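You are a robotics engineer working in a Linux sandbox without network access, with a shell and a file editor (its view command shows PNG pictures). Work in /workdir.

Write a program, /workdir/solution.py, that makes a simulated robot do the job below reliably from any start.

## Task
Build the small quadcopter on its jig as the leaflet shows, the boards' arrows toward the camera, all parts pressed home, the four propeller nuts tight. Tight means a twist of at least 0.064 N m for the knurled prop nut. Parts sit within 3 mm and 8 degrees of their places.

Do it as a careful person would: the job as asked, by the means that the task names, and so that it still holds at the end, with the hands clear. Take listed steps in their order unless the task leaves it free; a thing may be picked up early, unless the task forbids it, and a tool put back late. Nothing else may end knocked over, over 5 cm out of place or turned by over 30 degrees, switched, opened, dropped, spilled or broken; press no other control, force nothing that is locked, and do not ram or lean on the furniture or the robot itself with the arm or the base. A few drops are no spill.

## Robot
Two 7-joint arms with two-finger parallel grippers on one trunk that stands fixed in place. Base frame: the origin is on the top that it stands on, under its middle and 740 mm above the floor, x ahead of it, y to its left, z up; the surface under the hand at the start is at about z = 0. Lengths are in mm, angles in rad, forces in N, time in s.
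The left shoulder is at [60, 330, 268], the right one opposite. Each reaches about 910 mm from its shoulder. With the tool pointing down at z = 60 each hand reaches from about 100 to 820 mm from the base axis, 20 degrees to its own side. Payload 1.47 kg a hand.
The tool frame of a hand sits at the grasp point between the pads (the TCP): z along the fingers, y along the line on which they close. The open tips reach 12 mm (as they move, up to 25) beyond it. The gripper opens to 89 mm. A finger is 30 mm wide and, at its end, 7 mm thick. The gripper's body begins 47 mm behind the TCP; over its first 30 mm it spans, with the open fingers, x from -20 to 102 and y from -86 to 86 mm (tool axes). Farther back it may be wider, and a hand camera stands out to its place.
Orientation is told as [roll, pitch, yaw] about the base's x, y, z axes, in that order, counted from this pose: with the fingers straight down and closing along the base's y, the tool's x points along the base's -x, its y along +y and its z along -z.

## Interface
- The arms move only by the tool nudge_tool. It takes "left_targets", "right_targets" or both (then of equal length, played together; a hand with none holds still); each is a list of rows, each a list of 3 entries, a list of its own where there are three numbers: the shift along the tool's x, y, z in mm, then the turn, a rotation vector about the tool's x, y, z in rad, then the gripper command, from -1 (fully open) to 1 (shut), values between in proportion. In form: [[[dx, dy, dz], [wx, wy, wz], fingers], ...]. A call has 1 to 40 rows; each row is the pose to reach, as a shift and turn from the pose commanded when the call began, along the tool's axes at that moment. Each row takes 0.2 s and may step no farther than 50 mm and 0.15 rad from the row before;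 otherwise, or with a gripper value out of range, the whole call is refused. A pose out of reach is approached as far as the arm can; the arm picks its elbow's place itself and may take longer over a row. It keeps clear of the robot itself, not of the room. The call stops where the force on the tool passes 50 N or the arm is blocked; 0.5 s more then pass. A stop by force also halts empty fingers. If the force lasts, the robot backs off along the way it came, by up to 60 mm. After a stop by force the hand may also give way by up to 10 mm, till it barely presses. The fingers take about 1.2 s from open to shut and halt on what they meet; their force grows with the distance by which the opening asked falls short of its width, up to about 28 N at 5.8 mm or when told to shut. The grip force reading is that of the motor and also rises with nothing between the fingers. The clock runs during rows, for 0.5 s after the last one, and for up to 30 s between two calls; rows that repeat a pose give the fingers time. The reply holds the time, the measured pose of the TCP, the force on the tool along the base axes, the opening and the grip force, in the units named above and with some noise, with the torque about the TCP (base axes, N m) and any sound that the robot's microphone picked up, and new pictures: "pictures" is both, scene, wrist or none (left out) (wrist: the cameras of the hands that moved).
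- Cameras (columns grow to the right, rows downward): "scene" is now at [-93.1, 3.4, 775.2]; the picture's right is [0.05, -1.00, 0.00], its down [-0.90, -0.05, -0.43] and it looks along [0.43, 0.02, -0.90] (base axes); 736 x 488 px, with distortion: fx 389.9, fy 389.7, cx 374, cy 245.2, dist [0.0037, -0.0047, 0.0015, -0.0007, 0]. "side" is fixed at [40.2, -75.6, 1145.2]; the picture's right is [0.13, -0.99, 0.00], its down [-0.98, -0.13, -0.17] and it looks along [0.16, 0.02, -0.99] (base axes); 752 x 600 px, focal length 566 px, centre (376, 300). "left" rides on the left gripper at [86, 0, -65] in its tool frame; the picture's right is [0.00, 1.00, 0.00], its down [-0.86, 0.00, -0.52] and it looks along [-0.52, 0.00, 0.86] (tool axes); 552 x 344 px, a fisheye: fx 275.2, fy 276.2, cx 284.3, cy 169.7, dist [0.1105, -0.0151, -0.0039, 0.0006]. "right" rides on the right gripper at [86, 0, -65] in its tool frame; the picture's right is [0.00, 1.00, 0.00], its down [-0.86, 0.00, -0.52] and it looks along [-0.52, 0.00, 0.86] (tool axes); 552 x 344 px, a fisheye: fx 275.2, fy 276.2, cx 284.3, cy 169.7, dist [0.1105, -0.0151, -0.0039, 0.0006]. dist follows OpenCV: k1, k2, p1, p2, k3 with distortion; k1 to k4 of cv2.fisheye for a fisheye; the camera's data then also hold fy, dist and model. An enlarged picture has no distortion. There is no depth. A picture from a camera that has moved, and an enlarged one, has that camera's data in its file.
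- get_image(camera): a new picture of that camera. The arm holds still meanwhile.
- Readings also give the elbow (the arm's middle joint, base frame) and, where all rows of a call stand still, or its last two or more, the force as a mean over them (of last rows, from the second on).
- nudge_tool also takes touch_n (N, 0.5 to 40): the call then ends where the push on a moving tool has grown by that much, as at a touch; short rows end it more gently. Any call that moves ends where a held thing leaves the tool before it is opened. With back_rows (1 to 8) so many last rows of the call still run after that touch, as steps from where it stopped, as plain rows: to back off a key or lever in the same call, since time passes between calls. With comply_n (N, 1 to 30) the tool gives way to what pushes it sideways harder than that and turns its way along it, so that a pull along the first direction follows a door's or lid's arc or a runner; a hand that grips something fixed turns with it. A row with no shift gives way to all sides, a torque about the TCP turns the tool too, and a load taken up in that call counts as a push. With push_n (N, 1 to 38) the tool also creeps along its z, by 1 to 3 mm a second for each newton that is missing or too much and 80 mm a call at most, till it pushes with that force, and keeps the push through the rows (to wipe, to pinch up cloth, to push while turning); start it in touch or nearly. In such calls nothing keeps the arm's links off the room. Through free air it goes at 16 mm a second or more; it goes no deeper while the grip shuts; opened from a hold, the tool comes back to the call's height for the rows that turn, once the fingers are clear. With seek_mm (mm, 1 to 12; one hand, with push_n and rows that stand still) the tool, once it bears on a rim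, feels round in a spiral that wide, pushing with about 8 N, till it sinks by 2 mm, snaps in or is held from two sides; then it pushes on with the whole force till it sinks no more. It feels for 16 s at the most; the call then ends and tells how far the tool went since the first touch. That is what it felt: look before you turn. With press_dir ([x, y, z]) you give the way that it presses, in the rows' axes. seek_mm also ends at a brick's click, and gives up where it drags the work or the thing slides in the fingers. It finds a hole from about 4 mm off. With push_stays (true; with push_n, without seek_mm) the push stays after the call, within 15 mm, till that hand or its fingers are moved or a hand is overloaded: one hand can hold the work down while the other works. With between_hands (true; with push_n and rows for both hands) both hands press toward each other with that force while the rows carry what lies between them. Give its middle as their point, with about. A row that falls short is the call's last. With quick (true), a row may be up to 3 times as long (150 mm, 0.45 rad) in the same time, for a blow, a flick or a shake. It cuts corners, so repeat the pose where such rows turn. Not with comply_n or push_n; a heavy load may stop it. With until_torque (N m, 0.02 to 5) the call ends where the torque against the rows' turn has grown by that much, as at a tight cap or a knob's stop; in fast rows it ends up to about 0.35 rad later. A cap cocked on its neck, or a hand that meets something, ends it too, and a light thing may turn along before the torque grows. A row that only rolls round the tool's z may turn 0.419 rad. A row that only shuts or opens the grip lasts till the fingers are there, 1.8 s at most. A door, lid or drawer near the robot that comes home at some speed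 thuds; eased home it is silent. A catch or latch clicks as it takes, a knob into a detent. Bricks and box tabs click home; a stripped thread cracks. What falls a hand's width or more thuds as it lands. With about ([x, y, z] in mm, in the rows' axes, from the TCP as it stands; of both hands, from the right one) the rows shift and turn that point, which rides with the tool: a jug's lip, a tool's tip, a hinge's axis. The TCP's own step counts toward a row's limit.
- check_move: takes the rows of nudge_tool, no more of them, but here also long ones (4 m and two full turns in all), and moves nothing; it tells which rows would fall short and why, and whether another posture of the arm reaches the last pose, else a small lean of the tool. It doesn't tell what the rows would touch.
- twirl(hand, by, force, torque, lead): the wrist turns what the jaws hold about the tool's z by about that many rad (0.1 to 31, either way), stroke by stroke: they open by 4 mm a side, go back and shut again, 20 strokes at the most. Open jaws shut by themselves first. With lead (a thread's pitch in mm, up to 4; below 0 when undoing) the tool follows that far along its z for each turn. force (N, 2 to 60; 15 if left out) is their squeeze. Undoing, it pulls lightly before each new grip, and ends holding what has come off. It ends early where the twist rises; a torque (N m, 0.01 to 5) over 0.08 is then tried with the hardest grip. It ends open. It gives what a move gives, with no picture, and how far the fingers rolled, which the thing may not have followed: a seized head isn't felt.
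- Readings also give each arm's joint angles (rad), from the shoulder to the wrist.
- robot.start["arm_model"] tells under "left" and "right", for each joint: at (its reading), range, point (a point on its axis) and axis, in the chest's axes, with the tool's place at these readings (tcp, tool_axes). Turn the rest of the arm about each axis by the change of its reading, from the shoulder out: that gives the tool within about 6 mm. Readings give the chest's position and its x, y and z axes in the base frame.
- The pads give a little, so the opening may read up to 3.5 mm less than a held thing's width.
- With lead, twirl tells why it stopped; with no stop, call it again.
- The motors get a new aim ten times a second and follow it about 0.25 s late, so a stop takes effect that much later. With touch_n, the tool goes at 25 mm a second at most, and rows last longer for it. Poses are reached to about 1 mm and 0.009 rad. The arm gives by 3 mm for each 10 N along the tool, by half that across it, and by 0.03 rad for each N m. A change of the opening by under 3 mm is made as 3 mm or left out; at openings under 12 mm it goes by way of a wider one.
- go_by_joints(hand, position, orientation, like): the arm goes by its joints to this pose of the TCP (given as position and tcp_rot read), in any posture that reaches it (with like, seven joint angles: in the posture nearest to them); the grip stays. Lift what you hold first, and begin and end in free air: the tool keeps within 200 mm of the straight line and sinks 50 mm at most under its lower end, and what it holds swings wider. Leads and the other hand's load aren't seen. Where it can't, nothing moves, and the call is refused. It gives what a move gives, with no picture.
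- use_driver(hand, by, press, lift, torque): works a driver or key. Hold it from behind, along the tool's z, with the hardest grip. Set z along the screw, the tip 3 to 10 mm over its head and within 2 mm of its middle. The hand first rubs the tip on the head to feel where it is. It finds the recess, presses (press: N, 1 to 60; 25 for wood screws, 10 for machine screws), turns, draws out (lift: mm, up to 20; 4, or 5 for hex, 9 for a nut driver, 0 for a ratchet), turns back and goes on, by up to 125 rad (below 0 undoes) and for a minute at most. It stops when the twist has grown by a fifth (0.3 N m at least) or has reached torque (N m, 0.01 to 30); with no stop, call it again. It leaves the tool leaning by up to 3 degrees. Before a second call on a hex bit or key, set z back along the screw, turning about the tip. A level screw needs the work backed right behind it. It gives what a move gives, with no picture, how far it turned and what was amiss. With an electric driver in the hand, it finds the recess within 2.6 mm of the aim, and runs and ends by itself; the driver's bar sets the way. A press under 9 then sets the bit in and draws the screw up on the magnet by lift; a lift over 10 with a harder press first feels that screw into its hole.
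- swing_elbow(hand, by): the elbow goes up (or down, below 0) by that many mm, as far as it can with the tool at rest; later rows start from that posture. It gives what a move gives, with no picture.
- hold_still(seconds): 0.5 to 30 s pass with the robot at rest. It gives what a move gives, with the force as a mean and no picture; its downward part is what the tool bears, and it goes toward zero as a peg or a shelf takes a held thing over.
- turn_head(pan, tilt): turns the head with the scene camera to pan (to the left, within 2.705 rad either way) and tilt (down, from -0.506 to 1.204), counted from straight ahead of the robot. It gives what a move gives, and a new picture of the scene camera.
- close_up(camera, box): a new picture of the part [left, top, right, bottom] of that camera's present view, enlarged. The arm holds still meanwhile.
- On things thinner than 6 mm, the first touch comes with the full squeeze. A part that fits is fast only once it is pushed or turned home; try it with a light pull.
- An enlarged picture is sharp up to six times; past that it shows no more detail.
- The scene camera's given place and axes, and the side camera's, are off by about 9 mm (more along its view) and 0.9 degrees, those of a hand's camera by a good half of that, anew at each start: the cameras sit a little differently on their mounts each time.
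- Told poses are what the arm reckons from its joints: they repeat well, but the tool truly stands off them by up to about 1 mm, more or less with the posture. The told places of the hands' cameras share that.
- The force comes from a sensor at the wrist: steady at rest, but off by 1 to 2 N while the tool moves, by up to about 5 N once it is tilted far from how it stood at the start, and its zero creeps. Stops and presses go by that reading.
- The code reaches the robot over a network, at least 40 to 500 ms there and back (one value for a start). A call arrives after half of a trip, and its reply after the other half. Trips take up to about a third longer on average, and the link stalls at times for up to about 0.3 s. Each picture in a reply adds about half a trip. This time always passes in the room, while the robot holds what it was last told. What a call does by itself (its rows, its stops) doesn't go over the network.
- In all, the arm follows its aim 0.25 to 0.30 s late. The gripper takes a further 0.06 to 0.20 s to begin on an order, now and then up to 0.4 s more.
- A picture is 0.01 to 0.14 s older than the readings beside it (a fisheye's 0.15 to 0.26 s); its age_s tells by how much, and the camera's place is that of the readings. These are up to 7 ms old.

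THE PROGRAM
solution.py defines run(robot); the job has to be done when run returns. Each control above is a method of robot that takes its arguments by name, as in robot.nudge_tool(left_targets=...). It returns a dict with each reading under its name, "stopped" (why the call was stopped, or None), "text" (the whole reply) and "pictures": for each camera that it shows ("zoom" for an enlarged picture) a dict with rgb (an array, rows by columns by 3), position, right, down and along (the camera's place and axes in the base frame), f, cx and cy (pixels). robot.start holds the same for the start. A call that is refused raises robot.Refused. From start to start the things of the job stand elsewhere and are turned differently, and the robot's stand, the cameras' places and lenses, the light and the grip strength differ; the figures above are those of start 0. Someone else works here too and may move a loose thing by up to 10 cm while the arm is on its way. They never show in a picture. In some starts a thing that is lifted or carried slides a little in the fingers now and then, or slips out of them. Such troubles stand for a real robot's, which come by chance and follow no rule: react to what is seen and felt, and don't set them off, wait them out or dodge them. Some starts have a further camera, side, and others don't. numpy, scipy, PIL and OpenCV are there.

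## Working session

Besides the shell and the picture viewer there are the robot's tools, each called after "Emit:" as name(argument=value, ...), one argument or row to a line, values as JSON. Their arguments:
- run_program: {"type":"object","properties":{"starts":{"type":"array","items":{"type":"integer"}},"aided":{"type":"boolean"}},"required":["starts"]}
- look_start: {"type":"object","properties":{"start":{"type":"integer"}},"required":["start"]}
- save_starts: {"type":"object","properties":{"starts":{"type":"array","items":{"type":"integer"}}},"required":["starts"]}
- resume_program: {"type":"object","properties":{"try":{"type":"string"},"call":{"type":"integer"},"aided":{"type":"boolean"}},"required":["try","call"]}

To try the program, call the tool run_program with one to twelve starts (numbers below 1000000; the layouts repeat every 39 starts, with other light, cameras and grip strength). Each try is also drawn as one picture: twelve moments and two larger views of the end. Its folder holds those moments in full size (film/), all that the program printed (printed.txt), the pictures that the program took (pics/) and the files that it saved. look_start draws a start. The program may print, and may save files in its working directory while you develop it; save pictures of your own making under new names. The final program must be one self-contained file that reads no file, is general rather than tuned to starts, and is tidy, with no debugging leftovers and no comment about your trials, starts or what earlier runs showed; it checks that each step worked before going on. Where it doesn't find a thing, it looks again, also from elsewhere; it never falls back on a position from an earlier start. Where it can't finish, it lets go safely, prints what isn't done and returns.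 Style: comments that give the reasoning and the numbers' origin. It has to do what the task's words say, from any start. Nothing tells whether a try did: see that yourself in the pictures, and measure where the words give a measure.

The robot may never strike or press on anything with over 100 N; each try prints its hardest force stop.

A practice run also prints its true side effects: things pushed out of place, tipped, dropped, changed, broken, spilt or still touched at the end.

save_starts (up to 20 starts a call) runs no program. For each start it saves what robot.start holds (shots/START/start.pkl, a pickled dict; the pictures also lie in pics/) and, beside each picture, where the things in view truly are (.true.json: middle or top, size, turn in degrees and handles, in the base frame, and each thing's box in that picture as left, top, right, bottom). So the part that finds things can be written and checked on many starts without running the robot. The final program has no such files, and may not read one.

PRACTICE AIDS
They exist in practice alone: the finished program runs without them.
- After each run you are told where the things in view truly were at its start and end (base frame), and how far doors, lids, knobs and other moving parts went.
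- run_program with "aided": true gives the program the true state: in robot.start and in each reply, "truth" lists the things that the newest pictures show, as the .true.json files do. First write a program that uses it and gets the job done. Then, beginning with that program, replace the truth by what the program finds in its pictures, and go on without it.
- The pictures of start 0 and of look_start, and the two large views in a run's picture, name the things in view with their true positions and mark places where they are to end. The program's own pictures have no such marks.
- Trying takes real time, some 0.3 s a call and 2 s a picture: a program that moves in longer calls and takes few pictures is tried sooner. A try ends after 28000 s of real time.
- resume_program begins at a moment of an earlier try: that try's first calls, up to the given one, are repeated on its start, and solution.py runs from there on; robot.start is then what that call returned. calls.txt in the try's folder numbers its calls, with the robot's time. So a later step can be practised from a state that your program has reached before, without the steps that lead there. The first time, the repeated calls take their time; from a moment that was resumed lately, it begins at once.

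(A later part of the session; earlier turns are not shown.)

```bash
cd /workdir && wc -l src/*.py && cat src/10_geometry.py src/20_shapes.py
```

```text
    75 src/10_geometry.py
   155 src/20_shapes.py
   224 src/30_vision.py
   205 src/40_models.py
   225 src/45_finding.py
   228 src/50_arm.py
   146 src/55_room.py
   113 src/58_moving.py
   238 src/60_seeing.py
   229 src/70_planning.py
   252 src/75_handling.py
    78 src/80_job.py
  2168 total
import collections
import contextlib
import copy
import functools
import heapq
import itertools

import cv2
import numpy as np
from scipy import ndimage, spatial
from scipy.optimize import least_squares
from scipy.spatial.transform import Rotation

# ---------------------------------------------------------------------------------------------
# Poses: 4x4 matrices, lengths in mm.
# ---------------------------------------------------------------------------------------------

FINGERS_DOWN = np.diag([-1.0, 1.0, -1.0, 1.0])      # the tool's axes at roll = pitch = yaw = 0


def shift(x=0.0, y=0.0, z=0.0):
    pose = np.eye(4)
    pose[:3, 3] = x, y, z
    return pose


def turn(x=0.0, y=0.0, z=0.0):
    """The pose turned by this rotation vector."""
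    pose = np.eye(4)
    pose[:3, :3] = cv2.Rodrigues(np.array([x, y, z], float))[0]
    return pose


def inverse(pose):
    back = np.eye(4)
    back[:3, :3] = pose[:3, :3].T
    back[:3, 3] = -pose[:3, :3].T @ pose[:3, 3]
    return back


def carry(pose, points):
    return np.asarray(points, float) @ pose[:3, :3].T + pose[:3, 3]


def as_pose(step):
    """Six numbers (shift, rotation vector) as a pose."""
    return shift(*step[:3]) @ turn(*step[3:])


def as_step(pose):
    return np.r_[pose[:3, 3], Rotation.from_matrix(pose[:3, :3]).as_rotvec()]


def heading(pose):
    return np.arctan2(pose[1, 0], pose[0, 0])


def lean(pose):
    """Angle between the pose's z axis and the vertical."""
    return np.arccos(np.clip(pose[2, 2], -1.0, 1.0))


def levelled(tool):
    """The orientation with the fingers straight down that closes the same way as this tool."""
    return turn(z=np.arctan2(-tool[0, 1], tool[1, 1])) @ FINGERS_DOWN


def wrap(angle, period=2 * np.pi):
    return (angle + period / 2) % period - period / 2


def unit(vectors):
    return vectors / np.maximum(np.linalg.norm(vectors, axis=-1, keepdims=True), 1e-9)


# ---------------------------------------------------------------------------------------------
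# Shapes: every thing is a few boxes and cylinders. They give the edges to look for in a picture,
# tell which edges are hidden, and serve for the clearance checks.
# ---------------------------------------------------------------------------------------------

CORNERS = (1, 1), (1, -1), (-1, -1), (-1, 1)


class Solid:
    """A box or cylinder, maybe with a bore, along the z of its own pose.

    edges names those that show in pictures: t(op), b(ottom), s(ides), h (the bore's upper rim).
    """

    def __init__(self, is_round, pose, half, bore, edges):
        self.is_round, self.pose, self.edges = is_round, pose, edges
        self.half = np.array(half, float)
        self.bore = None if bore is None else np.array(bore, float)
        self.back = inverse(pose)

    def moved(self, pose):
        return Solid(self.is_round, pose @ self.pose, self.half, self.bore, self.edges)

    def corners(self, margin=0.0):
        """The corners of its hull; a cylinder counts as a twelve-sided prism."""
        angle = np.arange(12) * np.pi / 6
        base = np.c_[np.cos(angle), np.sin(angle)] if self.is_round else np.array(CORNERS)
        return carry(self.pose, np.vstack([np.insert(base, 2, z, 1) for z in (-1, 1)])
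                     * (self.half + margin))

    def _rim(self, half, z, pitch):
        if self.is_round:
            count = max(8, int(2 * np.pi * half[0] / pitch))
            angle = np.arange(count) * 2 * np.pi / count
            c, s = np.cos(angle), np.sin(angle)
            return [(np.c_[half[0] * c, half[0] * s, np.full(count, z)], np.c_[-s, c, 0 * c])]
        corners = [(half[0] * a, half[1] * b, z) for a, b in ((1, 1), (-1, 1), (-1, -1), (1, -1))]
        return [self._line(corners[i - 1], corners[i], pitch) for i in range(4)]

    @staticmethod
    def _line(start, end, pitch):
        along = np.subtract(end, start)
        count = max(1, int(np.linalg.norm(along) / pitch - 0.37))
        share = (np.arange(count)[:, None] + 1.0) / (count + 1)
        return start + share * along, np.tile(unit(along), (count, 1))

    def outline(self, eye, pitch):
        """Points on the edges, and the edges' directions, as seen from eye."""
        x, y, z = self.half
        curves = []
        if "t" in self.edges:
            curves += self._rim(self.half, z, pitch)
        if "b" in self.edges:
            curves += self._rim(self.half, -z, pitch)
        if "h" in self.edges:
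            curves += self._rim(self.bore, z, pitch)
        if "s" in self.edges:
            feet = [(x, y), (-x, y), (-x, -y), (x, -y)]
            if self.is_round:
                ex, ey, _ = carry(self.back, eye)
                spread = np.arccos(min(1.0, x / max(np.hypot(ex, ey), 1e-6)))
                feet = [(x * np.cos(a), x * np.sin(a))
                        for a in np.arctan2(ey, ex) + np.array([spread, -spread])]
            curves += [self._line((a, b, -z), (a, b, z), pitch) for a, b in feet]
        return [(carry(self.pose, p), t @ self.pose[:3, :3].T) for p, t in curves]

    def _crossing(self, half, start, ray):
        """Where rays enter and leave the endless prism of this cross-section."""
        if self.is_round:
            a = (ray[:, :2] ** 2).sum(1) + 1e-12
            b = (ray[:, :2] * start[:, :2]).sum(1)
            root = b * b - a * ((start[:, :2] ** 2).sum(1) - half[0] ** 2)
            gap = np.sqrt(np.abs(root)) * np.sign(root)
            return (-b - gap) / a, (-b + gap) / a
        ends = (np.array([-1, 1])[:, None, None] * half[:2] - start[:, :2]) / ray[:, :2]
        return ends.min(0).max(1), ends.max(0).min(1)

    def hides(self, points, eye):
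        """Which points the solid hides from eye; it is shrunk a little to spare its own edges."""
        start = carry(self.back, points)
        ray = carry(self.back, eye) - start + 1e-9
        near, far = self._crossing(self.half - 0.05, start, ray)
        ends = (np.array([[-1], [1]]) * (self.half[2] - 0.05) - start[:, 2]) / ray[:, 2]
        near = np.maximum(np.maximum(near, ends.min(0)), 0.0)
        far = np.minimum(np.minimum(far, ends.max(0)), 1.0)
        hit = near < far
        if self.bore is not None:
            enter, leave = self._crossing(self.bore + 0.05, start, ray)
            hit &= (enter > near) | (leave < far)
        return hit

    def distance(self, points):
        """How far points lie outside the solid (below 0: inside)."""
        p = np.abs(carry(self.back, points))
        if self.is_round:
            radial = np.hypot(p[:, 0], p[:, 1])
            out = np.c_[radial - self.half[0], p[:, 2] - self.half[2]]
            if self.bore is not None:
                out[:, 0] = np.maximum(out[:, 0], self.bore[0] - radial)
        else:
            out = p - self.half
        return np.linalg.norm(np.maximum(out, 0), axis=1) + np.minimum(out.max(1), 0)


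def box(length, width, low, high, at=(0, 0), wall=None, edges="tbs"):
    half = np.array([length / 2, width / 2, (high - low) / 2])
    bore = None if wall is None else half - wall
    return Solid(False, shift(*at, (low + high) / 2), half, bore, edges)


def cylinder(diameter, low, high, at=(0, 0), bore=None, edges="tbs"):
    half = diameter / 2, diameter / 2, (high - low) / 2
    return Solid(True, shift(*at, (low + high) / 2), half, bore and [bore / 2] * 3, edges)


def rod(start, end, diameter):
    """A cylinder between two points, reaching a radius beyond each."""
    along = np.subtract(end, start, dtype=float)
    tip = unit(np.cross([0, 0, 1], along + 1e-6)) * np.arccos(unit(along)[2])
    solid = cylinder(diameter, -diameter / 2, np.linalg.norm(along) + diameter / 2)
    return solid.moved(shift(*start) @ turn(*tip))


def placed(shape, pose):
    return [solid.moved(pose) for solid in shape]


def cloud_of(shape, pitch=2.0):
    """Points all over a shape's surface, about pitch apart."""
    points = []
    for solid in shape:
        spans = [np.linspace(-half, half, int(2 * half / pitch) + 2) for half in solid.half]
        inside = np.stack(np.meshgrid(*spans), -1).reshape(-1, 3)
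        if solid.is_round:
            radius = np.hypot(inside[:, :1], inside[:, 1:2]) + 1e-9
            inside[:, :2] *= np.clip(radius, 0 if solid.bore is None else solid.bore[0],
                                     solid.half[0]) / radius
        elif solid.bore is not None:
            inside = inside[(np.abs(inside[:, :2]) >= solid.bore[:2]).any(1)]
        inside = carry(solid.pose, inside)
        inside = inside[solid.distance(inside) > -0.1]
        points.append(inside[np.unique(np.rint(inside * 1.5 / pitch), axis=0, return_index=True)[1]])
    return np.vstack(points)


def visible_edges(shape, eye, pitch, screens=()):
    """Edge points and directions of a shape that eye sees; screens are other solids in the way."""
    curves = [curve for solid in shape for curve in solid.outline(eye, pitch)]
    points, tangents = (np.vstack(column) for column in zip(*curves))
    seen = np.ones(len(points), bool)
    for solid in list(shape) + list(screens):
        seen &= ~solid.hides(points, eye)
    return points, tangents, seen
```

```bash
cd /workdir && cat src/30_vision.py src/40_models.py
```

```text
# ---------------------------------------------------------------------------------------------
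# Measuring: a shape is laid over the edges of enlarged pictures.
# ---------------------------------------------------------------------------------------------

# The logarithms of red / green and blue / green of the table's wood under white light.
WOOD_RATIOS = np.array([0.21, -0.31])
# Middle and half width of a hue in degrees, and its least saturation. Glare pales the boards.
HUES = {"red": (0, 14, 0.42), "orange": (22, 14, 0.68), "yellow": (48, 13, 0.62), "green": (120, 38, 0.1),
        "teal": (173, 24, 0.25), "blue": (218, 25, 0.12), "purple": (278, 32, 0.1)}


def wood_colour(rgb, guess=WOOD_RATIOS, spread=0.12):
    """The softened picture, its colour ratios, and the commonest of them near the guess."""
    soft = cv2.GaussianBlur(np.asarray(rgb, np.float32), (0, 0), 1.0) + 4
    ratios = np.log(soft[..., ::2] / soft[..., 1:2])
    counts, *bins = np.histogram2d(*(ratios[::2, ::2] - guess).reshape(-1, 2).T,
                                   bins=31, range=[(-0.2, 0.2)] * 2)
    casts = np.stack(np.meshgrid(*[(b[1:] + b[:-1]) / 2 for b in bins], indexing="ij"), -1)
    counts = (ndimage.gaussian_filter(counts, 1.5) + 1) * np.exp(-(casts ** 2).sum(2) / 2 / spread ** 2)
    return soft, ratios, guess + casts.reshape(-1, 2)[counts.argmax()]


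class View:
    """An enlarged (so undistorted) picture.

    correction moves the told camera to where it is, screens are solids that block the sight,
    and wood is the table's colour as this camera usually shows it.
    """

    def __init__(self, picture, correction=np.eye(4), screens=(), wood=WOOD_RATIOS):
        told = shift(*picture["position"])
        axes = np.column_stack([picture["right"], picture["down"], picture["along"]])
        told[:3, :3] = Rotation.from_matrix(axes).as_matrix()
        self.pose = correction @ told
        self.eye = self.pose[:3, 3]
        self.f = picture["f"]
        self.centre = np.array([picture["cx"], picture["cy"]]) - 0.5
        self.rgb = np.asarray(picture["rgb"], np.float32)
        self.size = np.array(self.rgb.shape[1::-1])
        self.smooth = cv2.GaussianBlur(self.rgb, (0, 0), 0.8)
        self.screens, self.wood = list(screens), wood
        self._fields, self._tints = {}, None

    def project(self, points):
        p = (np.asarray(points, float) - self.eye) @ self.pose[:3, :3]
        return self.centre + self.f * p[..., :2] / np.maximum(p[..., 2:], 1.0)

    def on_level(self, pixels, z):
        """The points at height z that show at these pixels."""
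        flat = (np.asarray(pixels, float) - self.centre) / self.f
        rays = np.concatenate([flat, np.ones(flat.shape[:-1] + (1,))], -1) @ self.pose[:3, :3].T
        return self.eye + rays * (z - self.eye[2]) / rays[..., 2:]

    def scale(self, point):
        """Pixels for a millimetre at that point."""
        return self.f / np.linalg.norm(point - self.eye)

    def shows(self, pixels, margin=0):
        return np.all((pixels >= margin) & (pixels <= self.size - 1 - margin), axis=-1)

    def lookup(self, mask, points):
        """A mask's values at these points; False outside the picture."""
        pixels = self.project(points)
        u, v = np.moveaxis(np.clip(np.rint(pixels), 0, self.size - 1).astype(int), -1, 0)
        return mask[v, u] & self.shows(pixels)

    def covered(self, solids, margin=0.0):
        """The mask of what these solids cover, each taken as convex and widened by margin mm."""
        mask = np.zeros(self.size[::-1], np.uint8)
        for solid in solids:
            corners = solid.corners(margin)
            if np.all((corners - self.eye) @ self.pose[:3, 2] > 5):
                hull = cv2.convexHull(np.clip(self.project(corners), -9000, 9000).astype(np.int32))
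                cv2.fillConvexPoly(mask, hull, 1)
        return mask > 0

    def sample(self, pixels):
        where = np.asarray(pixels, np.float32)
        grid = where.reshape(-1, where.shape[-2] if where.ndim > 2 else 1, 2)
        colours = cv2.remap(self.smooth, grid, None, cv2.INTER_LINEAR,
                            borderMode=cv2.BORDER_REPLICATE)
        return colours.reshape(where.shape[:-1] + (3,))

    def edge_field(self, shrink):
        """The edges' directions as doubled angles (complex, length up to 1) in a shrunk picture.

        Contrast counts relative to brightness, so that an edge in shadow weighs as much.
        """
        if shrink not in self._fields:
            soft = np.log(cv2.GaussianBlur(self.rgb, (0, 0), 0.4 + 0.45 * shrink) + 20)
            soft = soft[::shrink, ::shrink]
            gx, gy = (cv2.Sobel(soft, cv2.CV_32F, a, 1 - a, scale=1 / 8) for a in (1, 0))
            weight = 1 / ((gx * gx + gy * gy).sum(2) + 0.05 ** 2)
            self._fields[shrink] = ((gx + 1j * gy) ** 2).sum(2) * weight
        return self._fields[shrink]

    def tint(self, name):
        """The mask of a colour. The table's wood serves as the reference for light and cast."""
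        if self._tints is None:
            soft, ratios, table = wood_colour(self.rgb, self.wood, 0.06)
            wood = (np.linalg.norm(ratios - table, axis=2) < 0.13).astype(np.float32)
            small = cv2.resize(np.dstack([wood * soft[..., 1], wood]), None, fx=0.125, fy=0.125,
                               interpolation=cv2.INTER_AREA)
            small = cv2.GaussianBlur(small, (0, 0), 4) + 0.02 * small.mean((0, 1)) + 1e-6
            light = cv2.resize(small[..., 0] / small[..., 1], tuple(self.size))
            balance = np.exp(np.insert(WOOD_RATIOS - table, 1, 0)).astype(np.float32)
            hue, strength, value = cv2.split(cv2.cvtColor(soft * balance, cv2.COLOR_RGB2HSV))
            self._tints = {key: (np.abs(wrap(hue - middle, 360)) < span) & (strength > least)
                           for key, (middle, span, least) in HUES.items()}
            self._tints.update(pale=(strength < 0.22) & (value > 0.95 * light), wood=wood > 0,
                               black=value < 0.8 * light,
                               dark=((strength < 0.22) | self._tints["blue"]) & (value < 1.05 * light))
        return self._tints[name]

    def edges_of(self, shape, pose, pitch):
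        """The shape's visible edge points (its own frame), their pixels and normals."""
        back = inverse(pose)
        points, tangents, seen = visible_edges(shape, carry(back, self.eye), pitch,
                                               placed(self.screens, back))
        pixels = self.project(carry(pose, points))
        run = self.project(carry(pose, points + 0.05 * tangents)) - pixels
        # An edge that points at the camera has no direction in the picture.
        seen &= np.linalg.norm(run, axis=1) > 0.015 * self.scale(pose[:3, 3])
        seen &= self.shows(pixels, 4)
        return points[seen], pixels[seen], unit(run[seen])[:, ::-1] * [1, -1]

    def nearest_edges(self, pixels, normals, reach):
        """For each pixel, how far along its normal the likeliest edge lies (nan: none)."""
        offsets = np.arange(-int(reach) - 2, int(reach) + 3)
        line = pixels[:, None] + offsets[:, None] * normals[:, None]
        aside = normals[:, None, ::-1] * [1, -1]
        profile = sum(self.sample(line + k * aside) for k in (-2, -1, 0, 1, 2)) / 5
        slope = np.linalg.norm(profile[:, 2:] - profile[:, :-2], axis=2) / 2
        before, here, after = slope[:, :-2], slope[:, 1:-1], slope[:, 2:]
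        contrast = here / (profile[:, 2:-2].mean(2) + 20)
        peak = (here > before) & (here >= after) & (contrast > 0.02)
        where = offsets[2:-2] + 0.5 * (after - before) / np.maximum(2 * here - before - after, 1e-6)
        merit = peak * contrast / (contrast + 0.05) * np.exp(-2 * (np.clip(where / reach, -3, 3)) ** 2)
        rows, best = np.arange(len(pixels)), merit.argmax(1)
        return np.where(merit[rows, best] > 0, where[rows, best], np.nan)


def search(view, shape, poses, reach, grain=0.5):
    """Slides each pose over its level by up to reach mm; gives (score, pose), the best first."""
    scale = view.scale(poses[0][:3, 3])
    shrink = max(1, int(round(scale * grain)))
    span = int(reach * scale / shrink) + 1
    field = np.pad(view.edge_field(shrink), span + 1)
    found = []
    for pose in poses:
        _, pixels, normals = view.edges_of(shape, pose, 4 * grain)
        if len(pixels) < 10:
            continue
        total = np.zeros((2 * span + 1,) * 2, np.complex64)
        wanted = ((normals[:, 0] - 1j * normals[:, 1]) ** 2).astype(np.complex64)
        for (u, v), direction in zip(np.rint(pixels / shrink).astype(int) + 1, wanted):
            total += field[v:v + 2 * span + 1, u:u + 2 * span + 1] * direction
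        v, u = np.unravel_index(total.real.argmax(), total.shape)
        middle = carry(pose, np.mean([solid.pose[:3, 3] for solid in shape], 0))
        moved = view.on_level(view.project(middle) + shrink * (np.array([u, v]) - span), middle[2])
        found.append((total.real[v, u] / len(pixels), shift(*(moved - middle)) @ pose))
    return sorted(found, key=lambda entry: -entry[0])


class Fit:
    """A measured pose. share: how much of the outline lies on edges; info: inverse covariance."""

    def __init__(self, pose, share, info):
        self.pose, self.share, self.info = pose, share, info


def refine(views, shape, pose, slack, axes=None, start=None, reaches=(1.6, 1.0, 0.6, 0.4, 0.4), pitch=1.0):
    """Fits the pose to the edges of the views.

    slack: how far it may lie from the given pose, as three shifts and three turns along axes
    (by default the base's axes at the shape's origin). start: a better first guess.
    reaches: how far, in mm, edges are looked for in each round.
    """
    axes = shift(*pose[:3, 3]) if axes is None else axes
    local, slack = inverse(axes) @ pose, np.asarray(slack, float)
    step = np.zeros(6) if start is None else as_step(inverse(axes) @ start @ inverse(local))
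    probes = np.diag([0.02] * 3 + [0.0005] * 3)
    for reach in reaches:
        info, pull, hits, total = np.zeros((6, 6)), np.zeros(6), 0, 0
        for view in views:
            pose = axes @ as_pose(step) @ local
            points, pixels, normals = view.edges_of(shape, pose, pitch)
            if not len(points):
                continue
            scale = view.scale(carry(pose, points.mean(0)))
            span = max(2.0, reach * scale)
            error = view.nearest_edges(pixels, normals, span)
            weight = np.nan_to_num(np.clip(1 - (error / span) ** 2, 0, 1) ** 2)
            hits += np.sum(np.abs(error) < max(1.0, 0.25 * scale))
            total += len(points)
            slopes = np.column_stack([
                ((view.project(carry(axes @ as_pose(step + probe) @ local, points)) - pixels)
                 * normals).sum(1) / probe.sum() for probe in probes])
            # Neighbouring points share their errors, so each counts as no better than 0.3 mm.
            weight /= max(1.0, 0.3 * scale) ** 2
            info += slopes.T @ (slopes * weight[:, None])
            pull += slopes.T @ (np.nan_to_num(error) * weight)
        share = hits / max(total, 20)
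        step = step + np.linalg.solve(info + np.diag(slack ** -2.0), pull - step / slack ** 2)
    return Fit(axes @ as_pose(step) @ local, share, info)


def best_fit(view, shape, poses, reach, slack, axes=None):
    """The fit from the first pose if it convinces; else the best from all, each slid by up to reach.

    One picture hardly tells a shift along its sight, so a fit has to earn each millimetre that
    it lies from the first pose, a sideways one more than one in height.
    """
    def worth(fit):
        x, y, z = (fit.pose - poses[0])[:3, 3]
        return fit.share - 0.04 * np.hypot(x, y) - 0.015 * abs(z)

    fits = [refine([view], shape, poses[0], slack, axes)]
    if fits[0].share < 0.75:
        starts = search(view, shape, poses[:1], reach, 0.3) + search(view, shape, poses[1:] or poses, reach, 0.3)[:4]
        fits += [refine([view], shape, start, slack, axes) for _, start in starts]
    return max(fits, key=worth)


# ---------------------------------------------------------------------------------------------
# The kit, as measured in enlarged pictures. The frame's origin is the middle of its top face,
# x toward the camera's pocket. A part's origin is the middle of its underside, as it is mounted.
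# ---------------------------------------------------------------------------------------------

MOTORS = [(60.0 * a, 66.0 * b) for a, b in CORNERS]
STACK_PINS = [(15.25 * a, 15.25 * b) for a, b in CORNERS]
STANDOFFS = (40.0, 0.0), (-40.0, 0.0)
FRAME_HEIGHT = 21.4                 # of the frame's top face above the table
PEG_HEIGHT = 15.4                   # of the propellers on their rack


def frame_shape():
    shape = [box(23.7, 23.7, 0, 7, (66, 0), 1.08, "tbsh"),              # camera pocket
             box(16.7, 22.7, 0, 7, (-60, 0), 1.08, "tbsh"),             # receiver pocket
             cylinder(13.5, 0, 13.2, (-88, 0), 8, "bs"),                # antenna socket
             cylinder(12.66, 12.2, 14, (-88, 0), 9.45, "th")]
    for at in MOTORS:
        shape += [cylinder(31, -3, 0, at, edges="t"), cylinder(23, 3, 14.3, at, edges="ts"),
                  cylinder(20, 13.3, 16, at, edges="t"), cylinder(5, 16, 32.5, at, edges="s"),
                  cylinder(3, 32, 34, at, edges="t")]
    for at in STACK_PINS:
        shape += [cylinder(6, 0, 2.4, at, edges="t"), cylinder(3, 2.4, 31.5, at, edges="s"),
                  cylinder(1.6, 31, 33, at, edges="t")]
    for at in STANDOFFS:
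        shape += [cylinder(7.5, 0, 36.2, at), cylinder(5, 36.2, 42.5, at, edges="s"),
                  cylinder(3, 42, 44, at, edges="t")]
    return shape


def jig_shape():
    """The frame's plates and the jig under them. They only serve as obstacles."""
    shape = [box(156, 168, -FRAME_HEIGHT, -13), box(24, 212, -FRAME_HEIGHT, -13),
             box(180, 29, -4, 0, (-9, 0)), box(42, 42, -4, 0)]
    shape += [box(178, 15, -4, 0).moved(turn(z=np.arctan2(y, x))) for x, y in MOTORS[:2]]
    return shape + [cylinder(31, -13, 0, at) for at in MOTORS]


def board_shape():
    shape = [box(38, 38, 3.9, 5.4, edges="t")]
    return shape + [cylinder(7.5, 0, 9, at, 3.7, "th") for at in STACK_PINS]


def guard_shape():
    """The wall flares toward its upper rim."""
    shape = [cylinder(86, 0, 26, bore=82.3, edges="b"), cylinder(88.3, 26, 30, bore=86, edges="th"),
             cylinder(82.5, 0, 0.1, bore=82.3, edges="h"), cylinder(28.6, 0, 12, bore=24.1, edges="tbh")]
    spoke = box(27, 3.75, 0, 3, (27.7, 0), edges="t")
    return shape + [spoke.moved(turn(z=i * np.pi / 2)) for i in range(4)]


def ring_of(radius, z, count=12):
    angle = (np.arange(count) + 0.5) * 2 * np.pi / count
    return np.c_[radius * np.cos(angle), radius * np.sin(angle), np.full(count, z)]


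def grid_of(xs, ys, zs):
    return np.array(list(itertools.product(xs, ys, zs)), float)


class Kind:
    """A kind of part.

    colours: names of colours, each with the points where it shows; the first is the plainest.
    rests: the poses in which it may lie, the usual one first.
    period: the turn about the vertical after which it then looks the same; 0 if it is round.
    sides: (turn about its z, width, height of the fingertips) for each way to close the fingers on it.
    press: (opening, height) of the fingertips that press it till it snaps in, if it does.
    """

    def __init__(self, name, shape, colours, period, sides, press=None, rests=(np.eye(4),)):
        self.name, self.shape, self.colours, self.rests, self.period = name, shape, colours, rests, period
        self.sides, self.press = sides, press
        self.cloud = cloud_of(shape)
        self.middle = (self.cloud.min(0) + self.cloud.max(0)) / 2
        self.radius = np.hypot(*((self.cloud - self.middle) @ rests[0][:2, :3].T).T).max()


def all_round(ways, width, tips, first=0.0):
    return [(first + way * 2 * np.pi / ways, width, tips) for way in range(ways)]


def board(name, colour):
    """The colour shows best along the edges, between the grommets."""
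    spots = np.vstack([grid_of((-17.5, 17.5), (-9, -5, 5, 9), [5.4]),
                       grid_of((-9, -5, 5, 9), (-17.5, 17.5), [5.4])])
    return Kind(name, board_shape(), {colour: spots}, np.pi / 2, all_round(4, 38, 1.2))


def propeller(colour):
    """The twisted blades have no fixed outline, so only the hub's edges are looked for."""
    shape = [cylinder(13.7, 0, 8.5, bore=5.6, edges="bs"), cylinder(12.7, 8.5, 9, bore=5.6, edges="th"),
             box(31, 12, 1, 8, (22.5, 0), edges=""), box(31, 12, 1, 8, (-22.5, 0), edges="")]
    spots = np.vstack([grid_of((-33, -27, -21, -15, 15, 21, 27, 33), [0], [4.5]), ring_of(4.7, 9, 4)])
    return Kind(colour + " propeller", shape, {colour: spots}, np.pi, all_round(2, 13.7, 1.0),
                rests=[shift(z=PEG_HEIGHT), np.eye(4)])


FRAME, JIG = frame_shape(), jig_shape()
ON_ITS_SIDE = turn(y=np.pi / 2)

BOARDS = board("speed control board", "green"), board("flight control board", "blue"), board("video board", "purple")
PROPELLERS = ORANGE_PROPELLER, TEAL_PROPELLER = propeller("orange"), propeller("teal")
CAMERA = Kind(
    "camera",
    [box(19, 19, 0, 20.6)]
    + placed([cylinder(12, 9.5, 17.5), cylinder(10, 17, 18.5, edges="t")], shift(z=13.5) @ ON_ITS_SIDE),
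    {"red": grid_of((-6, 0, 6), (-6, 0, 6), [20.6])},
    2 * np.pi, all_round(2, 19, 10.0), press=(0, 20.6))
RECEIVER = Kind(
    "receiver",
    [box(12, 18, 0, 18)],
    {"pale": grid_of([-4], (-6, 0, 6), (5, 10, 15))},
    np.pi, all_round(2, 18, 9.0), press=(0, 18), rests=[shift(z=6) @ ON_ITS_SIDE, np.eye(4)])
ANTENNA = Kind(
    "antenna",
    [cylinder(6.5, 0.5, 14.6, edges="bs"), cylinder(12, 15.2, 26.8), cylinder(4, 26.8, 51, edges="s"),
     cylinder(16.6, 53.1, 63.3), cylinder(10.6, 50.5, 66, edges="t")],
    {"green": grid_of([-7], (-4, 0, 4), (55, 58, 61)), "black": grid_of([-3], (-2.5, 2.5), (19, 23))},
    2 * np.pi, all_round(24, 16.6, 50.0), press=(0, 66),
    rests=[shift(z=z) @ turn(y=np.radians(angle)) for z, angle in ((4.6, 86), (3.4, 75), (13, 94), (13, 86))])
GUARD = Kind(
    "guard",
    guard_shape(),
    {"dark": np.vstack([ring_of(43.5, 30), ring_of(13.2, 12, 8)])},
    np.pi / 2, all_round(24, 28.6, 4.0), press=(0, 3))         # the fingers shut on its hub, over the spokes
NUT = Kind(
    "nut",
    [cylinder(16.3, 3, 14, bore=5.6, edges="tbsh"), cylinder(10, 0, 14, bore=5.6, edges="h")],
    {"pale": ring_of(5.5, 14, 8)},
    0, all_round(24, 16.3, 3.0))
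DECK = Kind(
    "deck",
    [box(98.2, 36, 0, 3.5), box(66, 36, 3.5, 14, wall=1.55, edges="tbsh")]
    + [cylinder(8, 0, 3.5, at, 5.9, "h") for at in STANDOFFS],
    {"yellow": np.vstack([grid_of((-27, -9, 9, 27), (-17, 17), [13.5]), grid_of((-32, 32), (-8, 8), [13.5])])},
    np.pi, all_round(2, 36, 1.5) + all_round(2, 66, 5.0, np.pi / 2),
    press=(27, 14))                                             # one fingertip on each wall of its pocket
BATTERY = Kind(
    "battery",
    [box(60, 30, 0, 22.9, edges="bs"), box(58.7, 30, 22, 23, edges="t"), box(48.9, 29.9, 22, 23, edges="t")],
    {"pale": grid_of((-20, -10, 0, 10, 20), (-10, 10), [23]), "dark": grid_of((-27, 27), (-9, 0, 9), [23])},
    np.pi, all_round(2, 30, 13.0) + all_round(2, 60, 13.0, np.pi / 2), press=(0, 23))
KINDS = (*BOARDS, *PROPELLERS, CAMERA, RECEIVER, ANTENNA, GUARD, NUT, DECK, BATTERY)

LEAFLET = placed([box(414, 295, -3, 0, (0, 147.5), edges="t")], turn(z=np.pi / 2) @ turn(x=np.pi / 3))


class Seat:
    """Where a part belongs on the frame.

    guide: the height of the pins, shaft or pocket that lead it there.
    ways: into how many equal turns about its z it fits there alike, counted from angle.
    push: the force with which it is led down in the fingers.
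    let_go: how far above its place it may be when they open.
    rest: how far above its place it then stands. A catch holds it 1.4 mm up till it is pressed.
    aside: how far along the frame from its middle it is pressed.
    """

    def __init__(self, kind, at, height, guide, ways, angle=0.0, push=14, let_go=3.0, rest=0.0, aside=0.0):
        self.kind, self.entry, self.push, self.let_go, self.aside = kind, guide - height, push, let_go, aside
        self.rest = 1.4 if kind.press else rest
        self.poses = [shift(*at, height) @ turn(z=angle + i * 2 * np.pi / ways) for i in range(ways)]
        self.name = f"{kind.name} at x {at[0]:.0f}, y {at[1]:.0f} of the frame"


# The leaflet's steps in their order. It shows the guards' spokes along the diagonals, the blades
# across the frame, and teal propellers front left and rear right.
SEATS = [
    *(Seat(kind, (0, 0), 2.4 + 9 * i, 33, 1) for i, kind in enumerate(BOARDS)),
    # Over the receiver's middle the shut fingers would graze the rear standoff.
    Seat(RECEIVER, (-60, 0), 0, 7, 2, aside=-4),
    Seat(CAMERA, (66, 0), 0, 7, 1),
    # The antenna hangs in slanted fingers, where a harder push would swing it.
    Seat(ANTENNA, (-88, 0), 0, 14, 24, push=8),
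    # A guard that is pushed over its motor's edge cocks and wedges; let go there, it slides down.
    *(Seat(GUARD, at, 0, 16, 4, np.pi / 4, push=4, let_go=16.5) for at in MOTORS),
    *(Seat(TEAL_PROPELLER if x * y > 0 else ORANGE_PROPELLER, (x, y), 16, 34, 2, np.pi / 2) for x, y in MOTORS),
    # A nut drops onto its thread six turns above its place.
    *(Seat(NUT, at, 25, 34, 24, push=10, let_go=8.2, rest=4.8) for at in MOTORS),
    Seat(DECK, (0, 0), 36.2, 44, 2),
    Seat(BATTERY, (0, 0), 39.7, 50.2, 2),
]


class Part:
    """One part, at a pose; merit tells how well it matched there."""

    def __init__(self, kind, pose, merit=1.0):
        self.kind, self.pose, self.merit = kind, pose, merit
        self.measured = False               # whether the pose comes from close views

    def centre(self):
        return carry(self.pose, self.kind.middle)

    def is_lying(self):
        return lean(self.pose) > 0.3

    def shape(self):
        return placed(self.kind.shape, self.pose)

    def cloud(self):
        return carry(self.pose, self.kind.cloud)
```

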